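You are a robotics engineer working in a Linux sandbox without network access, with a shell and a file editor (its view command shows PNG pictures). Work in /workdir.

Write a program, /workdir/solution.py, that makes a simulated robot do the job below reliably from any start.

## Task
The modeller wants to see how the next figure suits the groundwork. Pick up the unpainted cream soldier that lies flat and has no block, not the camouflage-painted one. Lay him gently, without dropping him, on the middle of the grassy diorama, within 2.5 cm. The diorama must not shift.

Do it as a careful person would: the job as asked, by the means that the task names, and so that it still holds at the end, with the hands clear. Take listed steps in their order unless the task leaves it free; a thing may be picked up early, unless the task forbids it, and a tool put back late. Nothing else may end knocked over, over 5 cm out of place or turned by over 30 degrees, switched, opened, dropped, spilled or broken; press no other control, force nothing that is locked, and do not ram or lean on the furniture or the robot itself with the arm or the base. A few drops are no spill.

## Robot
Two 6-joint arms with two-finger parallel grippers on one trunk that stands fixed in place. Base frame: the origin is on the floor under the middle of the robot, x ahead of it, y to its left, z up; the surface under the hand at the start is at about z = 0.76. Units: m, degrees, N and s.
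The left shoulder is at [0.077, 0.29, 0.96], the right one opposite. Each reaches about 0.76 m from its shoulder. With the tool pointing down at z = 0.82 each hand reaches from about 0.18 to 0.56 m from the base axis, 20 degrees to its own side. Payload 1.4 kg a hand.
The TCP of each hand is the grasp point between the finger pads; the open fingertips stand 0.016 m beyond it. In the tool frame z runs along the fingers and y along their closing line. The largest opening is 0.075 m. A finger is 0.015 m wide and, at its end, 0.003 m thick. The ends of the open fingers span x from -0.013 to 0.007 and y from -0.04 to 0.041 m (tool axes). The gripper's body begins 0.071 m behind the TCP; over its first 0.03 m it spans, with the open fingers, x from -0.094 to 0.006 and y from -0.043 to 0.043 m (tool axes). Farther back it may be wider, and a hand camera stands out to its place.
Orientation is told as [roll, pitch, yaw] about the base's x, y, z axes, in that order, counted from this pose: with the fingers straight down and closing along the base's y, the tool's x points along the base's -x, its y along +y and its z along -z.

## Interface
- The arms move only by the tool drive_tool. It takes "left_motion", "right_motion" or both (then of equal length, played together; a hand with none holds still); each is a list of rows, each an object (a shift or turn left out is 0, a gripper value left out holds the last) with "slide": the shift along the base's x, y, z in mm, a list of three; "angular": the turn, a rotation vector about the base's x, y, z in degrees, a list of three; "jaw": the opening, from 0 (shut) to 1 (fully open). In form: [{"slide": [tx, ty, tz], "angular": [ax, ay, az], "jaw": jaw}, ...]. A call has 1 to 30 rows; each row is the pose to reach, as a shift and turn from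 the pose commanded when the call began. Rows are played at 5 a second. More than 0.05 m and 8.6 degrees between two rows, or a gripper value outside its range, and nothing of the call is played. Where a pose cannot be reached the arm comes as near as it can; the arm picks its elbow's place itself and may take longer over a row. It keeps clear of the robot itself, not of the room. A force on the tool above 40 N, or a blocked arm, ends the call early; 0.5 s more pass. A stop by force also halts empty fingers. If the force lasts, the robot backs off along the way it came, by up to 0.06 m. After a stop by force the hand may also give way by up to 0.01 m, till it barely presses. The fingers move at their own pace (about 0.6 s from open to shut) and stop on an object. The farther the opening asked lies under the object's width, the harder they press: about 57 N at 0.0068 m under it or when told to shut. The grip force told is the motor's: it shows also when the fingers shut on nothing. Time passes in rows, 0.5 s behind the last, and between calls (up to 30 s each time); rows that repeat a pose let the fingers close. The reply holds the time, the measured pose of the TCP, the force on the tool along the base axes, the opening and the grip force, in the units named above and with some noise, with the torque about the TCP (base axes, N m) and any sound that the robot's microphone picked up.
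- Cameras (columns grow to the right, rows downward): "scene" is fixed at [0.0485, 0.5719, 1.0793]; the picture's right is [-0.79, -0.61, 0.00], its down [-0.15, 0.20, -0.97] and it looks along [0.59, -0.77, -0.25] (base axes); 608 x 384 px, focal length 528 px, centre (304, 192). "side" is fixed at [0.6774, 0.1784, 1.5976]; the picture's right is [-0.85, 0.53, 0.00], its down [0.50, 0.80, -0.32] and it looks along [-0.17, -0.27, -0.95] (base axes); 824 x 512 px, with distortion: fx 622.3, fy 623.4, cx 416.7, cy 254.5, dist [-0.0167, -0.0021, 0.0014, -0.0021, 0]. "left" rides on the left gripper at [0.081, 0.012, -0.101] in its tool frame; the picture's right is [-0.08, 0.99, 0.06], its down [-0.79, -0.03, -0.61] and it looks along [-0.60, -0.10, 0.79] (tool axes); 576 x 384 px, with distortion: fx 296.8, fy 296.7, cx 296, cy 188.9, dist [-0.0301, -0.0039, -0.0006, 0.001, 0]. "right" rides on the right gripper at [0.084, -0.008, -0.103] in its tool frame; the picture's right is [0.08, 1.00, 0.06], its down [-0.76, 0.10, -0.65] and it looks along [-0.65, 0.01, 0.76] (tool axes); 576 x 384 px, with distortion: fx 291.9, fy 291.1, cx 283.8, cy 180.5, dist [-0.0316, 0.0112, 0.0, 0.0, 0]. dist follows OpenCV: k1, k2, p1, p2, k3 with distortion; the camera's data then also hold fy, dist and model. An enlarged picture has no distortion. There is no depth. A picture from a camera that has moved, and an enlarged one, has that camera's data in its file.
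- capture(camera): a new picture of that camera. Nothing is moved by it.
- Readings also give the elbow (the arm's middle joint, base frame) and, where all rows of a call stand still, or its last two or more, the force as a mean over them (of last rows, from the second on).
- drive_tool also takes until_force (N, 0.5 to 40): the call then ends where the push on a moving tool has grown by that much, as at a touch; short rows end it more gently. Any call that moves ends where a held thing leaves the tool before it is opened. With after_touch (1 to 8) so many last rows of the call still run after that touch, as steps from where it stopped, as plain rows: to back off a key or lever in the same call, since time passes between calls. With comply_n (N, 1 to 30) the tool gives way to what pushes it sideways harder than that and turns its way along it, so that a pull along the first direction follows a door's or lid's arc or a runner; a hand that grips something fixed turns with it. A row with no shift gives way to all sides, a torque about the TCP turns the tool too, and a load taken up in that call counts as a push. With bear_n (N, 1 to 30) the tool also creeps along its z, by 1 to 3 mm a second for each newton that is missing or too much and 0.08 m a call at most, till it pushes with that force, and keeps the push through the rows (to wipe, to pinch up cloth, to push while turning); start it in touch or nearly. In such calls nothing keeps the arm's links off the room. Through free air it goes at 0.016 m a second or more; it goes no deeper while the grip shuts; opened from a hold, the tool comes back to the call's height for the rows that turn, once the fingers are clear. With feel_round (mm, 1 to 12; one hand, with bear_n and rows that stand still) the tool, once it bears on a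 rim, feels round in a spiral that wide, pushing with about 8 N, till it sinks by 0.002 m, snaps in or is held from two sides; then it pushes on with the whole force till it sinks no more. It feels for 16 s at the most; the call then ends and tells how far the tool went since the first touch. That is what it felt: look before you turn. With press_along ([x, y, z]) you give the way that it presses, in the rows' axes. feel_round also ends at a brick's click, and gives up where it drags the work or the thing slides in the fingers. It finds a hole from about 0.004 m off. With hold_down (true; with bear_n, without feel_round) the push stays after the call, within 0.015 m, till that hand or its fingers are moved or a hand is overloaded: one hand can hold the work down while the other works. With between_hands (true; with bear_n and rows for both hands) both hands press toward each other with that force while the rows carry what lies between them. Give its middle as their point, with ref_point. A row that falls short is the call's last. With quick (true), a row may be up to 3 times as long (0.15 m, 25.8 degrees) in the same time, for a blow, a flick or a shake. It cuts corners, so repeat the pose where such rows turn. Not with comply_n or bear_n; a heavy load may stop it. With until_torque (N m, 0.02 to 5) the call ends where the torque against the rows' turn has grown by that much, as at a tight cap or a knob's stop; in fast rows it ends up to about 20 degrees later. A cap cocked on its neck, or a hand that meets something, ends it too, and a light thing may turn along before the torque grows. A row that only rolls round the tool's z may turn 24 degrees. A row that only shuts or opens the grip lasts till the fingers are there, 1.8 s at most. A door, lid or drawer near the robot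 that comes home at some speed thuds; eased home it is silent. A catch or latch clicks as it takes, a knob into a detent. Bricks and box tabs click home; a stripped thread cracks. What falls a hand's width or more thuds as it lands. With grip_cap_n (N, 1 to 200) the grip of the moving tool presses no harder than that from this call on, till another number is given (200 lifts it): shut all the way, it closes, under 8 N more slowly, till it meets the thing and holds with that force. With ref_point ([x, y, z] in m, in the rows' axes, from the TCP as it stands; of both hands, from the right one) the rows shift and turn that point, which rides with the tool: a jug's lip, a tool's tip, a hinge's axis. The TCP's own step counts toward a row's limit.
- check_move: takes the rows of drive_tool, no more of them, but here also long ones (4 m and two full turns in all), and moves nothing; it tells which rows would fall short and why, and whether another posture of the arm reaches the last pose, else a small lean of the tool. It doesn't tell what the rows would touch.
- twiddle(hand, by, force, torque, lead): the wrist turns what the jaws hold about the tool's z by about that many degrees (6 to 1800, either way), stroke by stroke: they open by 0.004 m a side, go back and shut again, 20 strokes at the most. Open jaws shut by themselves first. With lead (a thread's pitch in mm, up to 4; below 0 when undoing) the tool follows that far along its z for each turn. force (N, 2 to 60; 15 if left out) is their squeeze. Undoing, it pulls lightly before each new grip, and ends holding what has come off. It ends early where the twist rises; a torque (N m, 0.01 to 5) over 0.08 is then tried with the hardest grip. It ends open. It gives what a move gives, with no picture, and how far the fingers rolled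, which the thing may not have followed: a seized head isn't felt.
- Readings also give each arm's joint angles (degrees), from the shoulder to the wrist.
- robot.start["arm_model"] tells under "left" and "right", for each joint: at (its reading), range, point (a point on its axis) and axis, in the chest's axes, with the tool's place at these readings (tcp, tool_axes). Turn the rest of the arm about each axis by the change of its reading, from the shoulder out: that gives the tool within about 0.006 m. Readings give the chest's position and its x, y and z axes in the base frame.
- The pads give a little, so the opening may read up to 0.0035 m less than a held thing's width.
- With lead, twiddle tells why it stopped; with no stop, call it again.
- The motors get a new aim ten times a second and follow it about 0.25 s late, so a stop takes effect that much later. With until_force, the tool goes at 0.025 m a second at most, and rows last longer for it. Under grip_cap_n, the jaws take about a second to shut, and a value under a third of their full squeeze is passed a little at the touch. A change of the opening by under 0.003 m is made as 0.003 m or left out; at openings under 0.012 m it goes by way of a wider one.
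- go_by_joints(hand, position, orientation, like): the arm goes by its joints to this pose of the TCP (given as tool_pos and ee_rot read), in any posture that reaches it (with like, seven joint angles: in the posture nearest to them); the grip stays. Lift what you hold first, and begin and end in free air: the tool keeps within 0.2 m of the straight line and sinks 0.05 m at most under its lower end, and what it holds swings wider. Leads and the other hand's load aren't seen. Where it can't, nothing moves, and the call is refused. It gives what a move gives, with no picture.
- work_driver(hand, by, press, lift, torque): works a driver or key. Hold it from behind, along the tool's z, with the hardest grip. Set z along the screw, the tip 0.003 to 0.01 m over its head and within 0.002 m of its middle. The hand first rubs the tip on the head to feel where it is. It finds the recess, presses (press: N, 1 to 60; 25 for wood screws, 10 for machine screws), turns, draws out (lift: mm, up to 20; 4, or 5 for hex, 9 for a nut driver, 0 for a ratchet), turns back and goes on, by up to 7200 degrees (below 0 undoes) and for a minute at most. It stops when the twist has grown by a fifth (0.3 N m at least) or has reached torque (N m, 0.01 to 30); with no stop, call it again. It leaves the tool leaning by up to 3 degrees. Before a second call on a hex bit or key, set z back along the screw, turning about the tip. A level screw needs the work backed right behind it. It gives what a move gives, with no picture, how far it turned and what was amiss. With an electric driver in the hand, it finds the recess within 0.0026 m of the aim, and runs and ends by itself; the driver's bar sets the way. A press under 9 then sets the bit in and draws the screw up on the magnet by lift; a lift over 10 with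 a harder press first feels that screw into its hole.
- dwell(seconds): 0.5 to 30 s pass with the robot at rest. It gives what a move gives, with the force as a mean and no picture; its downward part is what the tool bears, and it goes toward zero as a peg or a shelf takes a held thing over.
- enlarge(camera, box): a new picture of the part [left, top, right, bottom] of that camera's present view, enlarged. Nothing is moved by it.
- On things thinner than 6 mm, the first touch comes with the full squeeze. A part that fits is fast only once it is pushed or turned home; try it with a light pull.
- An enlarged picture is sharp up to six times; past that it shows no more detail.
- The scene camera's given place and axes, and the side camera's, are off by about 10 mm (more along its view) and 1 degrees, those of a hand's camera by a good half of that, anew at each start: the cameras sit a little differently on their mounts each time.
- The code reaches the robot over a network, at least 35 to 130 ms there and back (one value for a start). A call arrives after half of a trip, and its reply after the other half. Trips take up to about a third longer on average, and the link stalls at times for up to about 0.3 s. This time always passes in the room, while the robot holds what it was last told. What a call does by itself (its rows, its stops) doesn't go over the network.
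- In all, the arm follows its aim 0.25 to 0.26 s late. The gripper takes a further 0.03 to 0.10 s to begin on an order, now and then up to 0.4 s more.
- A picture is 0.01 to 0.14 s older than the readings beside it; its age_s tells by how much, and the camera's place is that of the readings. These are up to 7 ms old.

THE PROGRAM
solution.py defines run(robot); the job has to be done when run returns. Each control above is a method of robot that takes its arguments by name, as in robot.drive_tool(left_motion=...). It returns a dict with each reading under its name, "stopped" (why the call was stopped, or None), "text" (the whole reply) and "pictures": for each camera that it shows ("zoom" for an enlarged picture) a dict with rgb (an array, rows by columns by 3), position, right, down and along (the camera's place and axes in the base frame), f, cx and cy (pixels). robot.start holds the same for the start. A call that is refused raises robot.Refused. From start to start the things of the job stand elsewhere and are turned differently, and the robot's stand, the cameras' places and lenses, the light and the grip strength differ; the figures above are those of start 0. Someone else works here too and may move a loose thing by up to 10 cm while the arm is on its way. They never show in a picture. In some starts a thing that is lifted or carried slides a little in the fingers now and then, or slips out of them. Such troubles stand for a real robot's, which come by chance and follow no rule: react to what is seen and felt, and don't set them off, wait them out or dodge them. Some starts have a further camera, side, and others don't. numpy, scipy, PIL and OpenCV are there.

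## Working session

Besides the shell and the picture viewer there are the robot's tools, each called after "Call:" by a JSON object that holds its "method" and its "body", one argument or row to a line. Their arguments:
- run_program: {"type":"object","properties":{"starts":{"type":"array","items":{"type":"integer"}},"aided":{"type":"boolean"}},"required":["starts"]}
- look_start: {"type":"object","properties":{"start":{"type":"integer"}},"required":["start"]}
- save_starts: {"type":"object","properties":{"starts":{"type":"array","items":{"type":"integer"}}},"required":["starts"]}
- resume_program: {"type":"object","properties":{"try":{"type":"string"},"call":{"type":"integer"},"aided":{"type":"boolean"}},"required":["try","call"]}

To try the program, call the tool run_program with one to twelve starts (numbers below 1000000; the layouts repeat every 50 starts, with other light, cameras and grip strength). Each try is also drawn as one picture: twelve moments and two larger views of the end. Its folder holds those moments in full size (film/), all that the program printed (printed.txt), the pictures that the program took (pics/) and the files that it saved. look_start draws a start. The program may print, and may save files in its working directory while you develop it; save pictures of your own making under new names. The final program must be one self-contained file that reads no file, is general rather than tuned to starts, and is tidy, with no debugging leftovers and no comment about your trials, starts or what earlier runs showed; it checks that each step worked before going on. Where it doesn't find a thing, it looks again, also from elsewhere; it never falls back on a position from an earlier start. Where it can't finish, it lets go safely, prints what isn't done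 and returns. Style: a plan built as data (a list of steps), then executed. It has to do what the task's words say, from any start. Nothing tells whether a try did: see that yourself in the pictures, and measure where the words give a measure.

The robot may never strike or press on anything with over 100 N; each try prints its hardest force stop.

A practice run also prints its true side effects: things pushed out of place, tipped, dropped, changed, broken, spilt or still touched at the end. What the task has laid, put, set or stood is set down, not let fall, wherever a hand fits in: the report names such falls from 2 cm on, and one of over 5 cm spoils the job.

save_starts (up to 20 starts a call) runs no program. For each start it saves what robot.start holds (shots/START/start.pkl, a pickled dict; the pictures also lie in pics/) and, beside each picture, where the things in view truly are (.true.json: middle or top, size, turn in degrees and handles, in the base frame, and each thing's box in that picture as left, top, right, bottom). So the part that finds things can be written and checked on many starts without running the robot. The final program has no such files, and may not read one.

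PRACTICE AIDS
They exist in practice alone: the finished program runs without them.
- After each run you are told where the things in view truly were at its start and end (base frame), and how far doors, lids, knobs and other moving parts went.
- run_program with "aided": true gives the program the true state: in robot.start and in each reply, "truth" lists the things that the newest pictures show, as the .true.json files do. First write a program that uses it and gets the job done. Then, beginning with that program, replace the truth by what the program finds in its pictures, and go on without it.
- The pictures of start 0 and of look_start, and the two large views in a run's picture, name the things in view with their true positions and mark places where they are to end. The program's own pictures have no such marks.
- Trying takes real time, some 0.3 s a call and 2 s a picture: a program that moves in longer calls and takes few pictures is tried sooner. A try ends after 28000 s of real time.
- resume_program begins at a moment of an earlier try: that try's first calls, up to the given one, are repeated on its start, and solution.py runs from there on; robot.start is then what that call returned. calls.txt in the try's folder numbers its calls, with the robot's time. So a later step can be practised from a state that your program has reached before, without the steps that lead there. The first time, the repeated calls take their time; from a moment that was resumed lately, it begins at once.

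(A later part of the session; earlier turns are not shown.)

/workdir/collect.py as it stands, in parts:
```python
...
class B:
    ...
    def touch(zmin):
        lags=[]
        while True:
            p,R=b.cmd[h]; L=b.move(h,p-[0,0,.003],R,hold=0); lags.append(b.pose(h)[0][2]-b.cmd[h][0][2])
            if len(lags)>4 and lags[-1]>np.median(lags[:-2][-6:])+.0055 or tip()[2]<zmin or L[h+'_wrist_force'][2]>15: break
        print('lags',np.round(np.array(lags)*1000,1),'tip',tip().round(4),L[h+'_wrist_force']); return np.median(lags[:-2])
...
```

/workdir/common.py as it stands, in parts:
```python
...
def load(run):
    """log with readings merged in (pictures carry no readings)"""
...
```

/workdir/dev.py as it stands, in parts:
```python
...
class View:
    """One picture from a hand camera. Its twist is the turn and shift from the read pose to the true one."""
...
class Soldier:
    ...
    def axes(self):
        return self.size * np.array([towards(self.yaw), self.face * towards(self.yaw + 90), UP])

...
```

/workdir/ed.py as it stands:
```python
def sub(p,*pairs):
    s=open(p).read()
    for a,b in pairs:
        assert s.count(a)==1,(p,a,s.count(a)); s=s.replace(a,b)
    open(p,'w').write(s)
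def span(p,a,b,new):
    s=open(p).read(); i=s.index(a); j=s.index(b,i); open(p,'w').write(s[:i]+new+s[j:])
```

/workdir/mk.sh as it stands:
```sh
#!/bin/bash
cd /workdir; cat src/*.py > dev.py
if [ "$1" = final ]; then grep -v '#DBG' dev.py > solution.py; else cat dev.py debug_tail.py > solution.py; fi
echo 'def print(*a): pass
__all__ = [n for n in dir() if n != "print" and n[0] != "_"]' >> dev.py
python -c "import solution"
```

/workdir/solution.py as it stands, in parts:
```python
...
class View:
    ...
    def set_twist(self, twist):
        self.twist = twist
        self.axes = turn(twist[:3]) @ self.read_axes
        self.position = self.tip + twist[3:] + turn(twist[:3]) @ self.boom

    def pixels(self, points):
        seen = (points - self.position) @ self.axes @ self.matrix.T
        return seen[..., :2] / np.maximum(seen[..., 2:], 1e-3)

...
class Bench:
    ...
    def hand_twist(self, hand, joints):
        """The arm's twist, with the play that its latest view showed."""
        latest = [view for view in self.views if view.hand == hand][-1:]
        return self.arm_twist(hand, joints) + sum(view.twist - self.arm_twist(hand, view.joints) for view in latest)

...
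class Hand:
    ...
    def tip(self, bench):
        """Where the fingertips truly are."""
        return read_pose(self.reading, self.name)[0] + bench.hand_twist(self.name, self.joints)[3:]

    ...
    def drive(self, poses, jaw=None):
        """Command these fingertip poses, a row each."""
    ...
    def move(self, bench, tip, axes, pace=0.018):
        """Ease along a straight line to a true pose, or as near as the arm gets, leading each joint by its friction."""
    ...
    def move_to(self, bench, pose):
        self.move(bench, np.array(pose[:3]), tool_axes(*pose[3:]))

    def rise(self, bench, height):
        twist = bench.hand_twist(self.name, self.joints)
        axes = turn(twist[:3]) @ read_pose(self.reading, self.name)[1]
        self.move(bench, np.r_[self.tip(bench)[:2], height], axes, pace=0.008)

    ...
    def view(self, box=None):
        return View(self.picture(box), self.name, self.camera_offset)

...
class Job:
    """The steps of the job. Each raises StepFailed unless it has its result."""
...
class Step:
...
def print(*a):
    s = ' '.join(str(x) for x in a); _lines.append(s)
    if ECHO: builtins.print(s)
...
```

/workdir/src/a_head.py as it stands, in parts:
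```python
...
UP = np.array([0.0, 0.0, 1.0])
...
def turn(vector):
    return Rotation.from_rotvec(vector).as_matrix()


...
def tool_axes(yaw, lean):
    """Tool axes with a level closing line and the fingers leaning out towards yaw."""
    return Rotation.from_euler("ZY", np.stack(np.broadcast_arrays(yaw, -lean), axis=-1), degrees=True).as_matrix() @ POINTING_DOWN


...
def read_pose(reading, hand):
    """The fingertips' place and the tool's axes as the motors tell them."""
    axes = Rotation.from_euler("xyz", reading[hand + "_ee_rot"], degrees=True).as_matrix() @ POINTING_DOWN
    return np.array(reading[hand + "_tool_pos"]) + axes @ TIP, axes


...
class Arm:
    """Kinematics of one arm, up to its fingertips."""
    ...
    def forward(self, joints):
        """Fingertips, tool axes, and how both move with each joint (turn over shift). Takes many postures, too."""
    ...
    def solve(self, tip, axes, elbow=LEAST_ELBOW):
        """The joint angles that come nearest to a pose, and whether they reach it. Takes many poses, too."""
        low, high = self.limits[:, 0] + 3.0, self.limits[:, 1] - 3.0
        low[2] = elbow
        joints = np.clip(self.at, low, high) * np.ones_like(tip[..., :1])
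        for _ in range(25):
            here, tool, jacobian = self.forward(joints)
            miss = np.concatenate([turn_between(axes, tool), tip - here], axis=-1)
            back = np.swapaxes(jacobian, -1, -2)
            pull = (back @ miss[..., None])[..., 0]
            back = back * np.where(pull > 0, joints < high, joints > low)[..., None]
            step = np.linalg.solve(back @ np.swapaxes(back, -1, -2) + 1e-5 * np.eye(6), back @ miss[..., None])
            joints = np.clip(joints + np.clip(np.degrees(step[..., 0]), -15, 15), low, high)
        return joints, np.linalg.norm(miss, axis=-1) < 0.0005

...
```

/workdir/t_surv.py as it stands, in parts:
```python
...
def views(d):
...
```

```bash
cd /workdir && python - <<'E'
from ed import *
span('src/a_head.py',"            back = np.swapaxes(jacobian, -1, -2)\n","        return joints, np.linalg",'''            free = np.ones(joints.shape, bool)
            for _ in range(2):          # the second time without the joints that push against their limits
                back = np.swapaxes(jacobian, -1, -2) * free[..., None]
                normal = back @ np.swapaxes(back, -1, -2) + 1e-5 * np.eye(6)
                step = np.degrees(np.linalg.solve(normal, back @ miss[..., None])[..., 0])
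                free = np.where(step > 0, joints < high, joints > low)
            joints = np.clip(joints + np.clip(step, -15, 15), low, high)
''')
E
./mk.sh; cat > t_ik.py <<'E'
from common import *; from dev import *
np.set_printoptions(suppress=True,linewidth=220,precision=1)
st,C=pickle.load(open('runs/013_start6030/calls.pkl','rb')); A=Arm(st,'left'); print(A.limits.T)
for x in (.575,.58,.59,.6,.62,.66):
    t=np.array([x,-.055,.81]); j,ok=A.solve(t,tool_axes(-4,38)); print(ok,j,(A.forward(j)[0]-t)*1000)
E
python t_ik.py; cat > touch_tail.py <<'E'

def probe(job):
    h, b = job.hand, job.bench; z0 = job.soldier.hips[2]; L = []
    wide = b.views[-1]; c = wide.pixels(h.tip(b)); box = np.r_[c - [72, 48], c + [72, 48]].round().astype(int).tolist()
    def note(tag):
        v = h.view(box); v.set_twist(b.hand_twist(h.name, h.joints))
        L.append((tag, v, h.tip(b) - job.soldier.hips, read_pose(h.reading, h.name)[0][2] - h.command[0][2], h.joints, h.reading[h.name + '_wrist_force']))
    def step(dz): h.drive([(h.command[0] + dz * UP, h.command[1])]); note('z%.1f' % (dz * 1000))
    def nod(a):
        m = np.radians(h.arm.forward(h.joints)[2][:, 3]); h.drive([(h.command[0] + a * m[3:], turn(a * m[:3]) @ h.command[1])]); note('n%.2f' % a)
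    while (gap := h.tip(b)[2] - z0) > 0.014: h.drive([(h.command[0] - 0.004 * UP, h.command[1])])
    note('start')
    while L[-1][3] < 0.016 and L[-1][2][2] > -0.004: step(-0.0015)
    step(L[-1][3] / 2); step(L[-1][3])
    for _ in range(7): nod(-0.2)
    pickle.dump([(t, v.__dict__, *r) for t, v, *r in L] + [job.soldier.hips, job.route.lean], open('touch.pkl', 'wb'))
    h.rise(b, b.height + 0.08)
_plan = build_plan
def build_plan(job): return _plan(job)[:6] + [Step('probe', lambda: probe(job))]
PATIENCE = 1
E
cat touch_tail.py >> solution.py
```

```text
[[-148.  -88.    2.  -88.    2. -118.]
 [ 173.  118.  175.   88.  178.  118.]]
False [ 38.4  69.5  36.   41.7 110.4  28.4] [-2.3  1.9 -0.5]
False [ 38.1  69.6  36.   41.4 110.2  28. ] [-4.9  4.2 -1.1]
False [ 37.5  69.7  36.   41.  109.8  27.4] [-10.4   8.6  -2.2]
False [ 36.8  69.9  36.   40.5 109.5  26.9] [-16.   12.9  -3.3]
False [ 35.6  70.2  36.   39.6 108.8  25.8] [-27.7  21.3  -5.5]
False [ 33.4  70.8  36.   38.  107.5  23.8] [-52.8  37.3  -9.4]
```

Call:
{"method": "run_program", "body": {
  "starts": [1000,6030,7037,3042,323,317],
  "aided": true
}}

```text
start 1000: the program ran to its end; ended at 97 s after 72 calls; force stops 0; side effects: none; picture: runs/014_start1000/film.png
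truly, at the start (base frame, m): unpainted figurine middle [0.657, -0.081, 0.768], turned -93.0 degrees; grassy diorama middle [0.616, 0.11, 0.771], turned 86.0 degrees; decal water dish middle [0.497, -0.368, 0.773], turned -75.0 degrees; sand decal sheet middle [0.638, -0.173, 0.763], its own corners [[0.576, -0.112, 0.763], [0.566, -0.219, 0.763], [0.702, -0.232, 0.763], [0.711, -0.141, 0.763]], 100% lying open; green decal sheet middle [0.664, -0.188, 0.764], its own corners [[0.596, -0.117, 0.765], [0.584, -0.242, 0.765], [0.732, -0.257, 0.764], [0.745, -0.132, 0.764]], 100% lying open; blue paper towel middle [0.669, -0.039, 0.763], its own corners [[0.572, 0.248, 0.763], [0.518, -0.301, 0.763], [0.748, -0.324, 0.763], [0.831, 0.222, 0.763]], 100% lying open; red round paint brush middle [0.659, 0.314, 0.762], turned -5.0 degrees; camouflaged figurine middle [0.74, -0.11, 0.794], turned -135.0 degrees; blue mop dusting brush middle [0.661, 0.339, 0.764], turned -6.0 degrees; water warmer switch middle [0.511, -0.48, 0.782], turned to -7.0 degrees (shut -7.0, open 7.0); black flat pigment brush middle [0.663, 0.364, 0.763], turned -7.0 degrees; mixing cup middle [0.63, -0.419, 0.778], turned -67.0 degrees; yellow liner brush middle [0.666, 0.389, 0.762], turned -6.0 degrees; green craft mat middle [0.749, -0.02, 0.761], turned -96.0 degrees; tank crew box lid middle [0.813, -0.157, 0.872], turned to -0.0 degrees (shut 0.0, open 170.0)
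truly, at the end (base frame, m): unpainted figurine middle [0.657, -0.081, 0.767], turned -93.0 degrees; grassy diorama middle [0.617, 0.11, 0.771], turned 86.0 degrees; blue paper towel middle [0.669, -0.038, 0.763], its own corners [[0.572, 0.248, 0.763], [0.518, -0.3, 0.763], [0.748, -0.323, 0.763], [0.831, 0.223, 0.763]], 100% lying open; camouflaged figurine middle [0.74, -0.11, 0.794], turned -135.0 degrees; sand decal sheet middle [0.638, -0.172, 0.764], its own corners [[0.577, -0.111, 0.765], [0.566, -0.217, 0.763], [0.702, -0.231, 0.763], [0.712, -0.14, 0.763]], 100% lying open; green craft mat middle [0.749, -0.02, 0.761], turned -96.0 degrees; green decal sheet middle [0.664, -0.187, 0.764], its own corners [[0.597, -0.116, 0.765], [0.584, -0.241, 0.765], [0.732, -0.256, 0.764], [0.745, -0.131, 0.764]], 100% lying open; rust jar lid middle [0.814, -0.068, 0.799], turned -94.0 degrees; rust pigment jar middle [0.816, -0.068, 0.779], turned -94.0 degrees; tank crew box lid middle [0.813, -0.157, 0.872], turned to -0.0 degrees (shut 0.0, open 170.0); dry mud jar lid middle [0.823, -0.029, 0.799], turned -99.0 degrees; tank crew box middle [0.815, -0.157, 0.818], turned -110.0 degrees; dry mud pigment jar middle [0.824, -0.029, 0.779], turned -99.0 degrees; dark earth jar lid middle [0.83, 0.017, 0.799], turned -89.0 degrees; dark earth pigment jar middle [0.831, 0.017, 0.779], turned -89.0 degrees; softener cap middle [0.868, 0.083, 0.811], turned -93.0 degrees
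truly, parts that move: water warmer switch turns from -7 (shut) to 7 (open) degrees: -7 at the start, -7 to -7 on the way, -7 at the end; tank crew box lid turns from 0 (shut) to 170 (open) degrees: -0 at the start, -0 to -0 on the way, -0 at the end
 cpu 22

start 6030: the program ran to its end; ended at 91 s after 31 calls; force stops 0; side effects: none; picture: runs/014_start6030/film.png
truly, at the start (base frame, m): unpainted figurine middle [0.543, -0.038, 0.762], turned -82.0 degrees; grassy diorama middle [0.52, 0.162, 0.765], turned -74.0 degrees; water warmer switch middle [0.475, -0.458, 0.776], turned to -7.0 degrees (shut -7.0, open 7.0); decal water dish middle [0.445, -0.356, 0.767], turned -122.0 degrees; water warmer middle [0.526, -0.478, 0.763], turned -85.0 degrees; square beech plinth middle [0.573, -0.61, 0.765], turned -124.0 degrees; sanding block middle [0.52, -0.735, 0.769], turned 5.0 degrees; mixing cup middle [0.622, -0.34, 0.772], turned -130.0 degrees; red round paint brush middle [0.47, 0.35, 0.756], turned 6.0 degrees; blue mop dusting brush middle [0.459, 0.378, 0.758], turned 3.0 degrees; black flat pigment brush middle [0.465, 0.4, 0.757], turned 4.0 degrees; wooden stirrer middle [0.659, -0.341, 0.754], turned -73.0 degrees; blue paper towel middle [0.547, 0.006, 0.757], its own corners [[0.398, 0.269, 0.757], [0.448, -0.281, 0.757], [0.679, -0.259, 0.757], [0.657, 0.293, 0.757]], 100% lying open; yellow liner brush middle [0.463, 0.425, 0.756], turned 5.0 degrees; spray button middle [0.596, -0.803, 0.881], slid to -0.0 (shut 0.0, open 0.003); primer spray can middle [0.596, -0.803, 0.813], turned -85.0 degrees
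truly, at the end (base frame, m): unpainted figurine middle [0.543, -0.038, 0.762], turned -82.0 degrees; grassy diorama middle [0.52, 0.162, 0.765], turned -74.0 degrees; decal water dish middle [0.445, -0.356, 0.767], turned -122.0 degrees; water warmer switch middle [0.475, -0.458, 0.776], turned to -7.0 degrees (shut -7.0, open 7.0); red round paint brush middle [0.47, 0.35, 0.756], turned 6.0 degrees; blue mop dusting brush middle [0.459, 0.378, 0.758], turned 3.0 degrees; black flat pigment brush middle [0.465, 0.4, 0.757], turned 4.0 degrees; yellow liner brush middle [0.463, 0.425, 0.756], turned 5.0 degrees; water warmer middle [0.526, -0.478, 0.763], turned -85.0 degrees; tank barrel middle [0.494, 0.495, 0.811], turned to -0.0 degrees (shut 0.0, open 20.0); blue paper towel middle [0.547, 0.006, 0.757], its own corners [[0.398, 0.269, 0.757], [0.448, -0.281, 0.757], [0.679, -0.259, 0.757], [0.657, 0.293, 0.757]], 100% lying open; sand decal sheet middle [0.541, -0.133, 0.757], its own corners [[0.47, -0.084, 0.757], [0.48, -0.19, 0.757], [0.616, -0.178, 0.757], [0.608, -0.087, 0.757]], 100% lying open
truly, parts that move: water warmer switch turns from -7 (shut) to 7 (open) degrees: -7 at the start, -7 to -7 on the way, -7 at the end; spray button slides from 0 (shut) to 3 (open) mm: -0 at the start, -0 to -0 on the way, -0 at the end; tank barrel turns from 0 (shut) to 20 (open) degrees: -0 at the start, -0 to -0 on the way, -0 at the end; right turret hatch turns from 0 (shut) to 110 (open) degrees: -0 at the start, -0 to -0 on the way, -0 at the end; tank turret turns from 0 (shut) to 90 (open) degrees: -0 at the start, -0 to -0 on the way, -0 at the end; tank crew box lid turns from 0 (shut) to 170 (open) degrees: -0 at the start, -0 to -0 on the way,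 -0 at the end
Could not yet bring the fingers over him: the fingers do not come over the soldier.
Not done: survey the bench; find the diorama; find the cream soldier; choose the hand and its way; bring the f cpu 25

start 7037: the program ran to its end; ended at 100 s after 77 calls; force stops 0; side effects: none; picture: runs/014_start7037/film.png
truly, at the start (base frame, m): unpainted figurine middle [0.581, -0.001, 0.762], turned -81.0 degrees; grassy diorama middle [0.513, 0.268, 0.765], turned -175.0 degrees; sand decal sheet middle [0.581, -0.096, 0.757], its own corners [[0.508, -0.048, 0.757], [0.52, -0.154, 0.757], [0.656, -0.14, 0.757], [0.646, -0.049, 0.757]], 100% lying open; green decal sheet middle [0.609, -0.104, 0.758], its own corners [[0.529, -0.049, 0.759], [0.542, -0.174, 0.759], [0.691, -0.158, 0.758], [0.677, -0.033, 0.758]], 100% lying open; blue paper towel middle [0.584, 0.043, 0.757], its own corners [[0.43, 0.304, 0.757], [0.49, -0.245, 0.757], [0.72, -0.22, 0.757], [0.689, 0.332, 0.757]], 100% lying open; decal water dish middle [0.522, -0.329, 0.767], turned -90.0 degrees; camouflaged figurine middle [0.668, -0.013, 0.788], turned -123.0 degrees; red round paint brush middle [0.502, 0.386, 0.756], turned 7.0 degrees; black flat pigment brush middle [0.478, 0.432, 0.757], turned 9.0 degrees; green craft mat middle [0.659, 0.077, 0.755], turned -84.0 degrees; mixing cup middle [0.637, -0.306, 0.772], turned -51.0 degrees; blue mop dusting brush middle [0.499, 0.411, 0.758], turned 6.0 degrees; water warmer switch middle [0.52, -0.422, 0.776], turned to -7.0 degrees (shut -7.0, open 7.0); tank crew box lid middle [0.749, -0.043, 0.867], turned to -0.0 degrees (shut 0.0, open 170.0); tank crew box middle [0.751, -0.043, 0.812],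 turned -98.0 degrees
truly, at the end (base frame, m): unpainted figurine middle [0.581, -0.001, 0.761], turned -81.0 degrees; grassy diorama middle [0.514, 0.268, 0.765], turned -175.0 degrees; blue paper towel middle [0.584, 0.043, 0.757], its own corners [[0.431, 0.304, 0.757], [0.49, -0.245, 0.757], [0.72, -0.22, 0.757], [0.689, 0.332, 0.757]], 100% lying open; camouflaged figurine middle [0.668, -0.013, 0.788], turned -123.0 degrees; sand decal sheet middle [0.581, -0.096, 0.757], its own corners [[0.509, -0.048, 0.757], [0.52, -0.154, 0.757], [0.656, -0.14, 0.757], [0.646, -0.049, 0.757]], 100% lying open; green craft mat middle [0.659, 0.077, 0.755], turned -84.0 degrees; green decal sheet middle [0.609, -0.104, 0.758], its own corners [[0.529, -0.049, 0.759], [0.542, -0.174, 0.759], [0.691, -0.158, 0.758], [0.677, -0.033, 0.758]], 100% lying open; rust jar lid middle [0.732, 0.044, 0.793], turned -82.0 degrees; tank crew box lid middle [0.749, -0.043, 0.867], turned to -0.0 degrees (shut 0.0, open 170.0); rust pigment jar middle [0.734, 0.044, 0.773], turned -82.0 degrees; dry mud jar lid middle [0.732, 0.084, 0.793], turned -87.0 degrees; tank crew box middle [0.751, -0.043, 0.812], turned -98.0 degrees; dry mud pigment jar middle [0.734, 0.084, 0.773], turned -87.0 degrees; dark earth jar lid middle [0.73, 0.131, 0.793], turned -77.0 degrees; dark earth pigment jar middle [0.731, 0.131, 0.773], turned -77.0 degrees; softener cap middle [0.754, 0.203, 0.805], turned -81.0 degrees
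truly, parts that move: water warmer switch turns from -7 (shut) to 7 (open) degrees: -7 at the start, -7 to -7 on the way, -7 at the end; tank crew box lid turns from 0 (shut) to 170 (open) degrees: -0 at the start, -0 to -0 on the way, -0 at the end
 cpu 20

start 3042: the program ran to its end; ended at 103 s after 78 calls; force stops 0; side effects: none; picture: runs/014_start3042/film.png
truly, at the start (base frame, m): unpainted figurine middle [0.605, -0.13, 0.759], turned -82.0 degrees; grassy diorama middle [0.572, 0.119, 0.762], turned -89.0 degrees; red round paint brush middle [0.535, 0.259, 0.754], turned 5.0 degrees; black flat pigment brush middle [0.506, 0.313, 0.755], turned 0.0 degrees; blue mop dusting brush middle [0.533, 0.283, 0.756], turned 5.0 degrees; sand decal sheet middle [0.603, -0.225, 0.755], its own corners [[0.531, -0.175, 0.755], [0.54, -0.282, 0.755], [0.677, -0.271, 0.755], [0.669, -0.179, 0.755]], 100% lying open; yellow liner brush middle [0.497, 0.379, 0.753], turned -7.0 degrees; green decal sheet middle [0.631, -0.234, 0.755], its own corners [[0.552, -0.177, 0.756], [0.562, -0.302, 0.756], [0.711, -0.29, 0.756], [0.7, -0.164, 0.756]], 100% lying open; blue paper towel middle [0.609, -0.087, 0.755], its own corners [[0.462, 0.178, 0.755], [0.508, -0.372, 0.755], [0.739, -0.353, 0.755], [0.722, 0.2, 0.755]], 100% lying open; camouflaged figurine middle [0.692, -0.144, 0.786], turned -125.0 degrees; decal water dish middle [0.56, -0.45, 0.765], turned -52.0 degrees; green craft mat middle [0.685, -0.053, 0.753], turned -85.0 degrees; rinsing jar middle [0.684, 0.338, 0.786], turned -90.0 degrees; tank crew box lid middle [0.772, -0.176, 0.869], turned to -0.0 degrees (shut 0.0, open 170.0); dark earth jar lid middle [0.757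, -0.002, 0.791], turned -78.0 degrees; softener cap middle [0.783, 0.069, 0.802], turned -82.0 degrees
truly, at the end (base frame, m): unpainted figurine middle [0.605, -0.13, 0.759], turned -82.0 degrees; grassy diorama middle [0.572, 0.119, 0.762], turned -89.0 degrees; blue paper towel middle [0.609, -0.086, 0.755], its own corners [[0.462, 0.178, 0.755], [0.508, -0.371, 0.755], [0.739, -0.353, 0.755], [0.722, 0.2, 0.755]], 100% lying open; camouflaged figurine middle [0.692, -0.144, 0.786], turned -125.0 degrees; sand decal sheet middle [0.603, -0.225, 0.755], its own corners [[0.531, -0.176, 0.755], [0.54, -0.282, 0.755], [0.677, -0.27, 0.755], [0.669, -0.179, 0.755]], 100% lying open; green craft mat middle [0.685, -0.053, 0.753], turned -85.0 degrees; green decal sheet middle [0.631, -0.234, 0.755], its own corners [[0.551, -0.177, 0.756], [0.562, -0.302, 0.756], [0.711, -0.29, 0.756], [0.7, -0.164, 0.756]], 100% lying open; rust jar lid middle [0.758, -0.089, 0.791], turned -83.0 degrees; rust pigment jar middle [0.759, -0.089, 0.771], turned -83.0 degrees; tank crew box lid middle [0.772, -0.176, 0.869], turned to -0.0 degrees (shut 0.0, open 170.0); dry mud jar lid middle [0.759, -0.049, 0.791], turned -88.0 degrees; tank crew box middle [0.774, -0.177, 0.812], turned -100.0 degrees; dry mud pigment jar middle [0.76, -0.049, 0.771], turned -88.0 degrees; dark earth jar lid middle [0.757, -0.002, 0.791], turned -78.0 degrees; dark earth pigment jar middle [0.758, -0.002, 0.771], turned -78.0 degrees; softener cap middle [0.783, 0.069, 0.802], turned -82.0 degrees
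truly, parts that move: tank crew box lid turns from 0 (shut) to 170 (open) degrees: -0 at the start, -0 to -0 on the way, -0 at the end; tank turret turns from 0 (shut) to 90 (open) degrees: -0 at the start, -0 to -0 on the way, -0 at the end
 cpu 22

start 323: the program ran to its end; ended at 107 s after 77 calls; force stops 0; side effects: none; picture: runs/014_start323/film.png
truly, at the start (base frame, m): unpainted figurine middle [0.578, -0.111, 0.774], turned -84.0 degrees; grassy diorama middle [0.549, 0.093, 0.776], turned -112.0 degrees; red round paint brush middle [0.516, 0.279, 0.768], turned 4.0 degrees; sand decal sheet middle [0.573, -0.205, 0.769], its own corners [[0.503, -0.155, 0.769], [0.51, -0.261, 0.769], [0.646, -0.253, 0.769], [0.641, -0.161, 0.769]], 100% lying open; blue mop dusting brush middle [0.515, 0.304, 0.77], turned 4.0 degrees; black flat pigment brush middle [0.513, 0.329, 0.769], turned 3.0 degrees; blue paper towel middle [0.583, -0.067, 0.769], its own corners [[0.441, 0.2, 0.769], [0.476, -0.35, 0.769], [0.707, -0.336, 0.769], [0.701, 0.217, 0.769]], 100% lying open; yellow liner brush middle [0.512, 0.354, 0.767], turned 4.0 degrees; green decal sheet middle [0.601, -0.215, 0.769], its own corners [[0.523, -0.156, 0.77], [0.531, -0.282, 0.77], [0.68, -0.273, 0.77], [0.672, -0.147, 0.77]], 100% lying open; camouflaged figurine middle [0.664, -0.127, 0.8], turned -126.0 degrees; decal water dish middle [0.484, -0.43, 0.779], turned -93.0 degrees; green craft mat middle [0.659, -0.036, 0.767], turned -86.0 degrees; tank turret middle [0.579, 0.45, 0.822], turned to -0.0 degrees (shut 0.0, open 90.0); tank crew box lid middle [0.743, -0.16, 0.884], turned to -0.0 degrees (shut 0.0, open 170.0); model tank middle [0.579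, 0.45, 0.787], turned -16.0 degrees; rinsing jar middle [0.693, 0.33, 0.8], turned -86.0 degrees
truly, at the end (base frame, m): unpainted figurine middle [0.578, -0.111, 0.773], turned -84.0 degrees; grassy diorama middle [0.549, 0.093, 0.776], turned -112.0 degrees; blue paper towel middle [0.583, -0.067, 0.769], its own corners [[0.441, 0.2, 0.769], [0.476, -0.35, 0.769], [0.707, -0.336, 0.769], [0.701, 0.217, 0.769]], 100% lying open; camouflaged figurine middle [0.665, -0.126, 0.8], turned -126.0 degrees; sand decal sheet middle [0.573, -0.205, 0.769], its own corners [[0.503, -0.155, 0.769], [0.51, -0.262, 0.769], [0.646, -0.253, 0.769], [0.64, -0.161, 0.769]], 100% lying open; green craft mat middle [0.659, -0.036, 0.767], turned -86.0 degrees; green decal sheet middle [0.601, -0.215, 0.769], its own corners [[0.523, -0.157, 0.77], [0.531, -0.282, 0.77], [0.68, -0.272, 0.77], [0.672, -0.147, 0.77]], 100% lying open; rust jar lid middle [0.731, -0.073, 0.805], turned -84.0 degrees; rust pigment jar middle [0.732, -0.073, 0.785], turned -84.0 degrees; tank crew box lid middle [0.743, -0.16, 0.884], turned to -0.0 degrees (shut 0.0, open 170.0); dry mud jar lid middle [0.733, -0.033, 0.805], turned -89.0 degrees; tank crew box middle [0.745, -0.161, 0.826], turned -101.0 degrees; dry mud pigment jar middle [0.734, -0.033, 0.785], turned -89.0 degrees; dark earth jar lid middle [0.732, 0.014, 0.805], turned -79.0 degrees; dark earth pigment jar middle [0.734, 0.014, 0.785], turned -79.0 degrees; softener cap middle [0.76, 0.085, 0.816], turned -83.0 degrees
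truly, parts that move: tank turret turns from 0 (shut) to 90 (open) degrees: -0 at the start, -0 to -0 on the way, -0 at the end; tank crew box lid turns from 0 (shut) to 170 (open) degrees: -0 at the start, -0 to -0 on the way, -0 at the end; tank barrel turns from 0 (shut) to 20 (open) degrees: -0 at the start, -0 to -0 on the way, -0 at the end; water warmer switch turns from -7 (shut) to 7 (open) degrees: -7 at the start, -7 to -7 on the way, -7 at the end; right turret hatch turns from 0 (shut) to 110 (open) degrees: -0 at the start, -0 to -0 on the way, -0 at the end; left turret hatch turns from 0 (shut) to 110 (open) degrees: -0 at the start, -0 to -0 on the way, -0 at the end
 cpu 23

start 317: the program ran to its end; ended at 104 s after 78 calls; force stops 0; side effects: none; picture: runs/014_start317/film.png
truly, at the start (base frame, m): unpainted figurine middle [0.568, -0.102, 0.772], turned -88.0 degrees; grassy diorama middle [0.565, 0.096, 0.775], turned 110.0 degrees; red round paint brush middle [0.537, 0.292, 0.767], turned 0.0 degrees; sand decal sheet middle [0.556, -0.196, 0.768], its own corners [[0.49, -0.14, 0.768], [0.489, -0.247, 0.768], [0.626, -0.249, 0.768], [0.627, -0.157, 0.768]], 100% lying open; blue paper towel middle [0.577, -0.059, 0.767], its own corners [[0.456, 0.219, 0.767], [0.448, -0.333, 0.767], [0.679, -0.337, 0.767], [0.717, 0.215, 0.767]], 100% lying open; blue mop dusting brush middle [0.537, 0.317, 0.768], turned -1.0 degrees; green decal sheet middle [0.584, -0.208, 0.768], its own corners [[0.51, -0.143, 0.769], [0.508, -0.269, 0.769], [0.658, -0.271, 0.769], [0.66, -0.146, 0.769]], 100% lying open; black flat pigment brush middle [0.538, 0.342, 0.767], turned -2.0 degrees; decal water dish middle [0.456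, -0.417, 0.777], turned -84.0 degrees; camouflaged figurine middle [0.653, -0.124, 0.799], turned -130.0 degrees; green craft mat middle [0.655, -0.034, 0.765], turned -91.0 degrees; yellow liner brush middle [0.583, 0.377, 0.766], turned -18.0 degrees; tank crew box lid middle [0.73, -0.164, 0.869], turned to -0.0 degrees (shut 0.0, open 170.0)
truly, at the end (base frame, m): unpainted figurine middle [0.568, -0.102, 0.771], turned -88.0 degrees; grassy diorama middle [0.565, 0.096, 0.775], turned 110.0 degrees; blue paper towel middle [0.577, -0.059, 0.767], its own corners [[0.456, 0.219, 0.767], [0.448, -0.333, 0.767], [0.68, -0.337, 0.767], [0.717, 0.215, 0.767]], 100% lying open; camouflaged figurine middle [0.654, -0.124, 0.799], turned -130.0 degrees; sand decal sheet middle [0.557, -0.196, 0.768], its own corners [[0.49, -0.14, 0.768], [0.489, -0.247, 0.768], [0.626, -0.249, 0.768], [0.627, -0.157, 0.768]], 100% lying open; green craft mat middle [0.655, -0.034, 0.765], turned -91.0 degrees; green decal sheet middle [0.584, -0.208, 0.768], its own corners [[0.511, -0.143, 0.769], [0.509, -0.269, 0.769], [0.658, -0.271, 0.769], [0.66, -0.145, 0.769]], 100% lying open; rust jar lid middle [0.724, -0.076, 0.804], turned -89.0 degrees; tank crew box lid middle [0.73, -0.164, 0.869], turned to -0.0 degrees (shut 0.0, open 170.0); rust pigment jar middle [0.725, -0.076, 0.783], turned -89.0 degrees; dry mud jar lid middle [0.729, -0.037, 0.804], turned -94.0 degrees; tank crew box middle [0.731, -0.165, 0.818], turned -105.0 degrees; dry mud pigment jar middle [0.73, -0.037, 0.783], turned -94.0 degrees; dark earth jar lid middle [0.732, 0.01, 0.804], turned -84.0 degrees; dark earth pigment jar middle [0.733, 0.011, 0.783], turned -84.0 degrees; softener cap middle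 [0.765, 0.079, 0.815], turned -88.0 degrees
truly, parts that move: tank crew box lid turns from 0 (shut) to 170 (open) degrees: -0 at the start, -0 to -0 on the way, -0 at the end; water warmer switch turns from -7 (shut) to 7 (open) degrees: -7 at the start, -7 to -7 on the way, -7 at the end; tank turret turns from 0 (shut) to 90 (open) degrees: -0 at the start, -0 to -0 on the way, -0 at the end; right turret hatch turns from 0 (shut) to 110 (open) degrees: -0 at the start, -0 to -0 on the way, -0 at the end
 cpu 22
```

```bash
cd /workdir && cat > t_touch.py <<'E'
import sys,glob
from common import *; from dev import *
import matplotlib; matplotlib.use('Agg'); import matplotlib.pyplot as plt
np.set_printoptions(suppress=True,linewidth=220,precision=1)
fs=sorted(glob.glob(f'runs/{sys.argv[1]}_*/touch.pkl')); fig,ax=plt.subplots(2,len(fs),figsize=(16,7)); ims=[]
for n,f in enumerate(fs):
    *L,hips,lean=pickle.load(open(f,'rb')); V=[]
    for l in L: v=View.__new__(View); v.__dict__=l[1]; V.append(v)
    p=hips+.008*UP; err=[0.]; 
    for a,b in zip(V,V[1:]):
        sc=a.matrix[0,0]/((p-a.position)@a.axes[:,2])/1000
        g=lambda v,w,h: cv2.getRectSubPix(cv2.GaussianBlur(v.rgb,(0,0),1.5),(int(w*sc)*2+1,int(h*sc)*2+1),tuple(map(float,v.pixels(p)))).astype(np.float32)
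        m=cv2.matchTemplate(g(b,12,9),g(a,8,5),cv2.TM_CCOEFF_NORMED); y,x=np.unravel_index(m.argmax(),m.shape)
        d=np.array([x,y])-(np.array(m.shape[::-1])-1)/2; up=b.pixels(p+.001*UP)-b.pixels(p)
        err.append(err[-1]-d@up/(up@up))
    z=np.array([l[2][2] for l in L])*1000; lag=np.array([l[3] for l in L])*1000; J=np.array([l[4] for l in L])
    a=ax[0,n]; a.plot(z,'b.-',label='read'); a.plot(z+err,'r.-',label='seen'); a.plot(lag/2,'k:',label='lag/2'); a.plot([l[5][2] for l in L],'g-',label='Fz'); a.set_title(f[9:-10]+f' lean {lean}'); a.grid(); a.set_ylim(-5,14)
    for k in range(6): ax[1,n].plot(J[:,k]-J[0,k],'.-',label=f'j{k}')
    ax[1,n].grid(); ims+= [V[-10].rgb[::-1,::-1]]
ax[0,0].legend(); ax[1,0].legend(); plt.tight_layout(); plt.savefig('v/b.png',dpi=90)
A=cv2.imread('v/b.png'); w=A.shape[1]//len(ims); B=np.hstack([cv2.resize(i[...,::-1],(w,w*2//3),interpolation=cv2.INTER_AREA) for i in ims]); cv2.imwrite('v/a.png',np.vstack([A[:,:B.shape[1]],B]))
E
python t_touch.py 014; grep "sight\|moved left\|Route" runs/014_start6030/out.txt | tail -12 | sed 's/face.*likeness//' | cut -c1-170
```

```text
sight Soldier(hips=array([ 0.545 , -0.0198,  0.7546]), yaw=10.155512618793278, =0.8704889403529592) tip [0.5061 0.0022 0.8479]
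Route(hand='left', lean=28, grip_yaw=10.155512618793278, spot=array([0., 0., 0.]), lay_yaw=-15.855624566601547)
   moved left 16 [-1.2 -0.2  0.4] [ 39.2  66.6  39.1  47.7 109.6  38.9]
sight Soldier(hips=array([ 0.5544, -0.0207,  0.7525]), yaw=10.359530910296561, =0.8664001733036379) tip [ 0.5388 -0.0213  0.791 ]
   moved left 5 [-0.6 -0.   1.1] [ 38.   69.   35.1  48.7 108.9  37.5]
sight Soldier(hips=array([ 0.5578, -0.0213,  0.7526]), yaw=10.01565834165909, =0.8610465462868993) tip [ 0.5497 -0.0165  0.789 ]
   moved left 5 [-1.2  0.6 -4.2] [ 37.7  69.3  35.8  47.8 108.6  36.9]
sight Soldier(hips=array([ 0.559 , -0.021 ,  0.7526]), yaw=9.70804953744177, =0.8543941930061223) tip [ 0.5513 -0.014   0.7827]
   moved left 5 [-1.7  0.7 -5.2] [ 37.7  68.7  37.2  46.8 108.3  36.3]
sight Soldier(hips=array([ 0.559 , -0.0212,  0.7523]), yaw=9.939278161061369, =0.8466090669476102) tip [ 0.5513 -0.0139  0.7801]
   moved left 6 [ 1.2  0.7 -2.3] [ 37.2  64.6  35.2  53.  107.8  35.8]
   moved left 23 [-0.  1.  4.] [23.2 -3.  79.8 81.5 93.8 15.2]Traceback (most recent call last):
  File "/workdir/t_touch.py", line 3, in <module>
    import matplotlib; matplotlib.use('Agg'); import matplotlib.pyplot as plt
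    ^^^^^^^^^^^^^^^^^
ModuleNotFoundError: No module named 'matplotlib'
```

View /workdir/v/a.png

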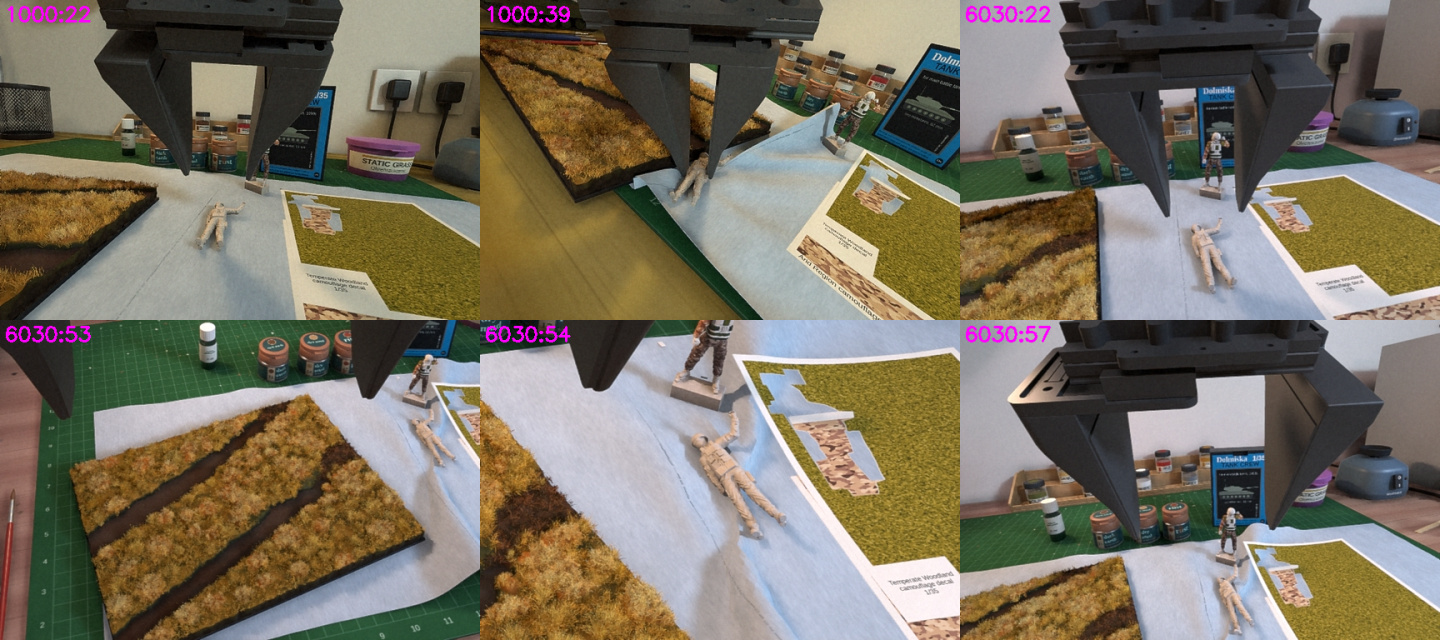

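```bash
cd /workdir && python - <<'E'
s=open('t_touch.py').read()
s=s.replace("import matplotlib; matplotlib.use('Agg'); import matplotlib.pyplot as plt","""def plot(curves,lo,hi,step,title):
    im=np.full((330,300,3),255,np.uint8); Y=lambda v: np.int32(320-310*(np.asarray(v)-lo)/(hi-lo))
    for g in np.arange(lo,hi+.01,step): cv2.line(im,(0,int(Y(g))),(300,int(Y(g))),(210,)*3); cv2.putText(im,'%g'%g,(0,int(Y(g))),0,.35,(0,0,0))
    for c,col in curves:
        P=np.int32(np.c_[np.linspace(20,295,len(c)),Y(c)]); cv2.polylines(im,[P],False,col,1,cv2.LINE_AA)
        for q in P: cv2.circle(im,tuple(map(int,q)),2,col,-1)
    cv2.putText(im,title,(60,14),0,.45,(0,0,0)); return im""").replace("fig,ax=plt.subplots(2,len(fs),figsize=(16,7)); ","")
s=s[:s.index("    a=ax[0,n]")]+'''    cols=[(0,0,0),(255,0,0),(0,160,0),(0,0,255),(255,140,0),(200,0,200)]
    ims.append(np.vstack([plot([(z,(0,0,255)),(z+err,(255,0,0)),(lag/2,(150,150,150)),([l[5][2] for l in L],(0,160,0))],-6,14,2,f[9:-10]+f' lean {lean}'),plot([(J[:,k]-J[0,k],cols[k]) for k in range(6)],-4,2,1,''),cv2.resize(V[-10].rgb[::-1,::-1],(300,200),interpolation=cv2.INTER_AREA)]))
cv2.imwrite('v/a.png',np.hstack(ims)[...,::-1])
'''
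open('t_touch.py','w').write(s)
E
python t_touch.py 014
```

```text
(no output)
```

View /workdir/v/a.png

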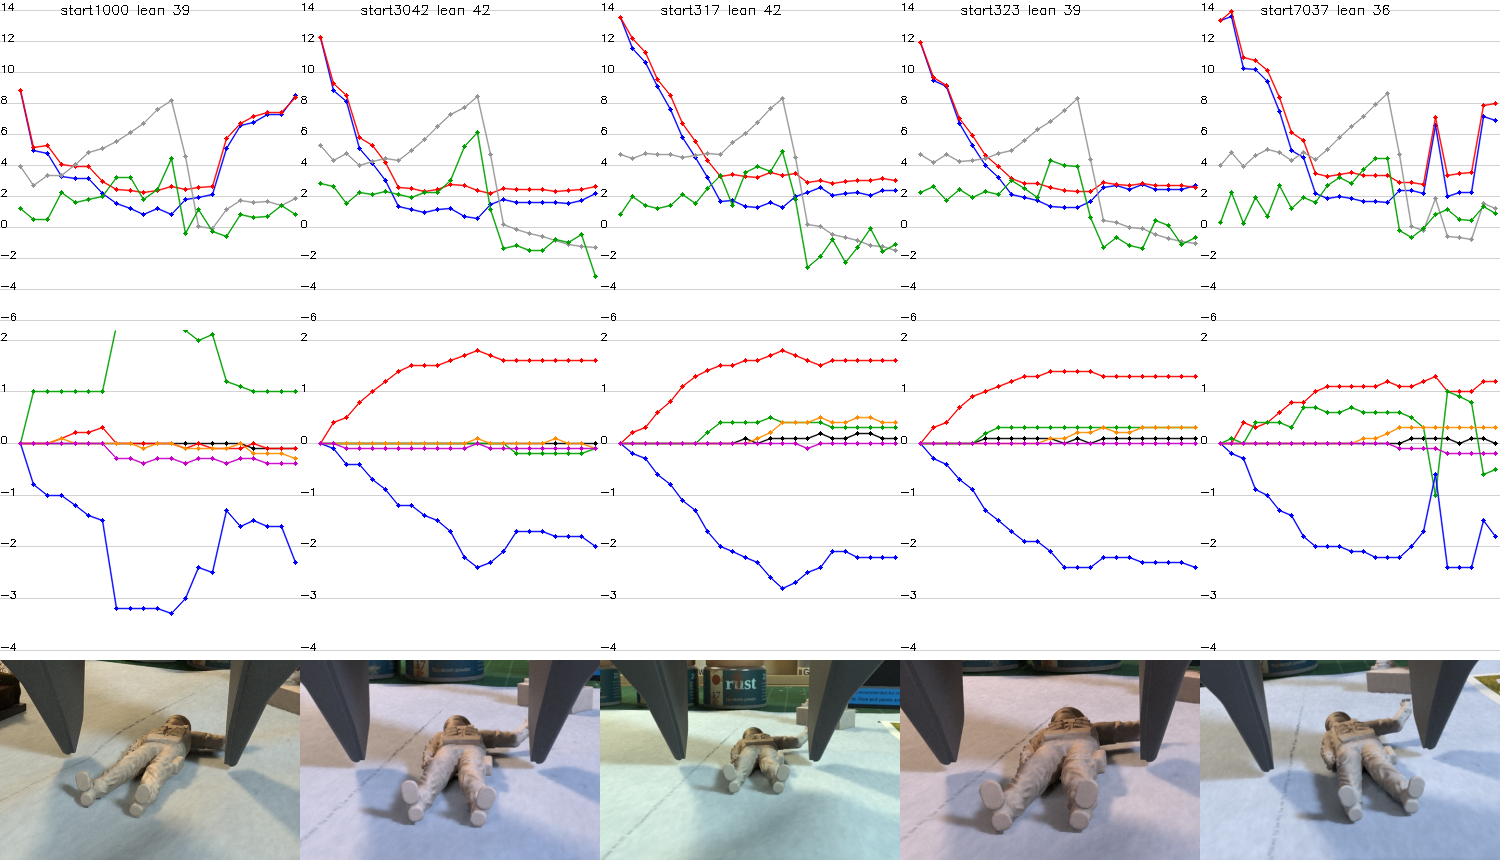

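```bash
cd /workdir && ./mk.sh && cat >> solution.py <<'E'

def _run(robot):
    job = Job(robot); h = job.hands['right']; b = job.bench; L = []
    job.hands['left'].move_to(b, (0.30, 0.30, 1.07, -30, 25))
    J0 = np.array([25., 57, 41, 36, 105, 15]); P = h.arm.forward(J0)[:2]
    def note(tag): L.append((tag, h.joints, h.arm.solve(*h.command, 20)[0], read_pose(h.reading, 'right')[0], h.command[0], h.reading['right_wrist_force'], h.reading['right_moment'], h.reading['time']))
    def home(): h.move(b, P[0] + .03 * UP - [.03, 0, 0], P[1]); h.move(b, *P, pace=.008)
    def joint(k, a, rows=1):
        m = np.radians(h.arm.forward(h.joints)[2][:, k]); h.drive([(h.command[0] + s * a * m[3:], turn(s * a * m[:3]) @ h.command[1]) for s in np.arange(1, rows + 1) / rows])
    home()
    for _ in range(30): h.drive([(h.command[0] - .001 * UP, h.command[1])]); note('z1')
    home()
    for _ in range(15): h.drive([(h.command[0] - .002 * s * UP, h.command[1]) for s in (.25, .5, .75, 1)]); note('z2x4')
    home()
    for _ in range(30): joint(1, .1); note('shoulder')
    home()
    for _ in range(15): joint(3, .2); note('nod')
    for _ in range(15): joint(3, -.2); note('nod')
    home()
    for _ in range(12): h.drive([h.command] * 3); note('null')
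    home(); pos = np.array(h.reading['right_tool_pos']); rot = h.reading['right_ee_rot']; c = read_pose(h.reading, 'right')
    for k in range(25):
        h.reading = robot.go_by_joints(hand='right', position=(pos - .001 * k * UP).tolist(), orientation=list(rot), like=list(h.reading['right_joint angles'])); h.command = c[0] - .001 * k * UP, c[1]; note('joints')
    print('The', h.reading['text'][:200])
    pickle.dump(L, open('free.pkl', 'wb'))
E
cat > t_free.py <<'E'
import sys,glob
from common import *; from dev import *
exec('def plot'+open('t_touch.py').read().split('def plot')[1].split('np.set_print')[0])
ims=[]
for f in sorted(glob.glob(f'runs/{sys.argv[1]}_*/free.pkl')):
  L=pickle.load(open(f,'rb'))
  for tag in dict.fromkeys(l[0] for l in L):
    J,C,T,TC,F,M,t=(np.array([l[k] for l in L if l[0]==tag]) for k in range(1,8))
    cols=[(255,0,0),(0,160,0),(0,0,255)]; pale=[(255,190,190),(170,230,170),(190,190,255)]
    ims.append(np.vstack([plot([(1000*(TC-T[0])[:,k],pale[k]) for k in range(3)]+[(1000*(T-T[0])[:,k],cols[k]) for k in range(3)],-32,8,4,tag+' %.1fs'%np.diff(t).mean()),plot([(C[:,k+1]-J[0,k+1],pale[k]) for k in range(3)]+[(J[:,k+1]-J[0,k+1],cols[k]) for k in range(3)],-5,5,1,'elbow %.0f'%J[0,2])]))
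cv2.imwrite('v/a.png',np.hstack(ims)[...,::-1])
E
```

```text
(no output)
```

Call:
{"method": "run_program", "body": {
  "starts": [1000],
  "aided": true
}}

```text
start 1000: the program ran to its end; ended at 161 s after 155 calls; force stops 0; side effects: none; picture: runs/015_start1000/film.png
truly, at the start (base frame, m): unpainted figurine middle [0.657, -0.081, 0.768], turned -93.0 degrees; grassy diorama middle [0.616, 0.11, 0.771], turned 86.0 degrees; decal water dish middle [0.497, -0.368, 0.773], turned -75.0 degrees; sand decal sheet middle [0.638, -0.173, 0.763], its own corners [[0.576, -0.112, 0.763], [0.566, -0.219, 0.763], [0.702, -0.232, 0.763], [0.711, -0.141, 0.763]], 100% lying open; green decal sheet middle [0.664, -0.188, 0.764], its own corners [[0.596, -0.117, 0.765], [0.584, -0.242, 0.765], [0.732, -0.257, 0.764], [0.745, -0.132, 0.764]], 100% lying open; blue paper towel middle [0.669, -0.039, 0.763], its own corners [[0.572, 0.248, 0.763], [0.518, -0.301, 0.763], [0.748, -0.324, 0.763], [0.831, 0.222, 0.763]], 100% lying open; red round paint brush middle [0.659, 0.314, 0.762], turned -5.0 degrees; camouflaged figurine middle [0.74, -0.11, 0.794], turned -135.0 degrees; blue mop dusting brush middle [0.661, 0.339, 0.764], turned -6.0 degrees; water warmer switch middle [0.511, -0.48, 0.782], turned to -7.0 degrees (shut -7.0, open 7.0); black flat pigment brush middle [0.663, 0.364, 0.763], turned -7.0 degrees; mixing cup middle [0.63, -0.419, 0.778], turned -67.0 degrees; yellow liner brush middle [0.666, 0.389, 0.762], turned -6.0 degrees; green craft mat middle [0.749, -0.02, 0.761], turned -96.0 degrees; tank crew box lid middle [0.813, -0.157, 0.872], turned to -0.0 degrees (shut 0.0, open 170.0)
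truly, at the end (base frame, m): unpainted figurine middle [0.657, -0.081, 0.768], turned -93.0 degrees; grassy diorama middle [0.616, 0.11, 0.771], turned 86.0 degrees; blue paper towel middle [0.669, -0.039, 0.763], its own corners [[0.572, 0.248, 0.763], [0.518, -0.301, 0.763], [0.748, -0.324, 0.763], [0.831, 0.222, 0.763]], 100% lying open; camouflaged figurine middle [0.74, -0.11, 0.794], turned -135.0 degrees; sand decal sheet middle [0.638, -0.173, 0.763], its own corners [[0.576, -0.112, 0.763], [0.566, -0.219, 0.763], [0.702, -0.232, 0.763], [0.711, -0.141, 0.763]], 100% lying open; green craft mat middle [0.749, -0.02, 0.761], turned -96.0 degrees; green decal sheet middle [0.664, -0.188, 0.764], its own corners [[0.596, -0.117, 0.765], [0.584, -0.242, 0.765], [0.732, -0.257, 0.764], [0.745, -0.132, 0.764]], 100% lying open; tank crew box lid middle [0.813, -0.157, 0.872], turned to -0.0 degrees (shut 0.0, open 170.0); rust jar lid middle [0.814, -0.068, 0.799], turned -94.0 degrees; dry mud jar lid middle [0.823, -0.029, 0.799], turned -99.0 degrees; rust pigment jar middle [0.816, -0.068, 0.779], turned -94.0 degrees; tank crew box middle [0.815, -0.157, 0.818], turned -110.0 degrees; dry mud pigment jar middle [0.824, -0.029, 0.779], turned -99.0 degrees; dark earth jar lid middle [0.83, 0.017, 0.799], turned -89.0 degrees; dark earth pigment jar middle [0.831, 0.017, 0.779], turned -89.0 degrees; softener cap middle [0.868, 0.083, 0.811], turned -93.0 degrees
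truly, parts that move: water warmer switch turns from -7 (shut) to 7 (open) degrees: -7 at the start, -7 to -7 on the way, -7 at the end; tank crew box lid turns from 0 (shut) to 170 (open) degrees: -0 at the start, -0 to -0 on the way, -0 at the end
The time: 160.5
left_tool_pos: [0.2969, 0.3021, 1.0884]
left_ee_rot: [0.6, -25.2, -30.4]
left_wrist_force: [0. cpu 2
```

```bash
cd /workdir && python t_free.py 015
```

```text
(no output)
```

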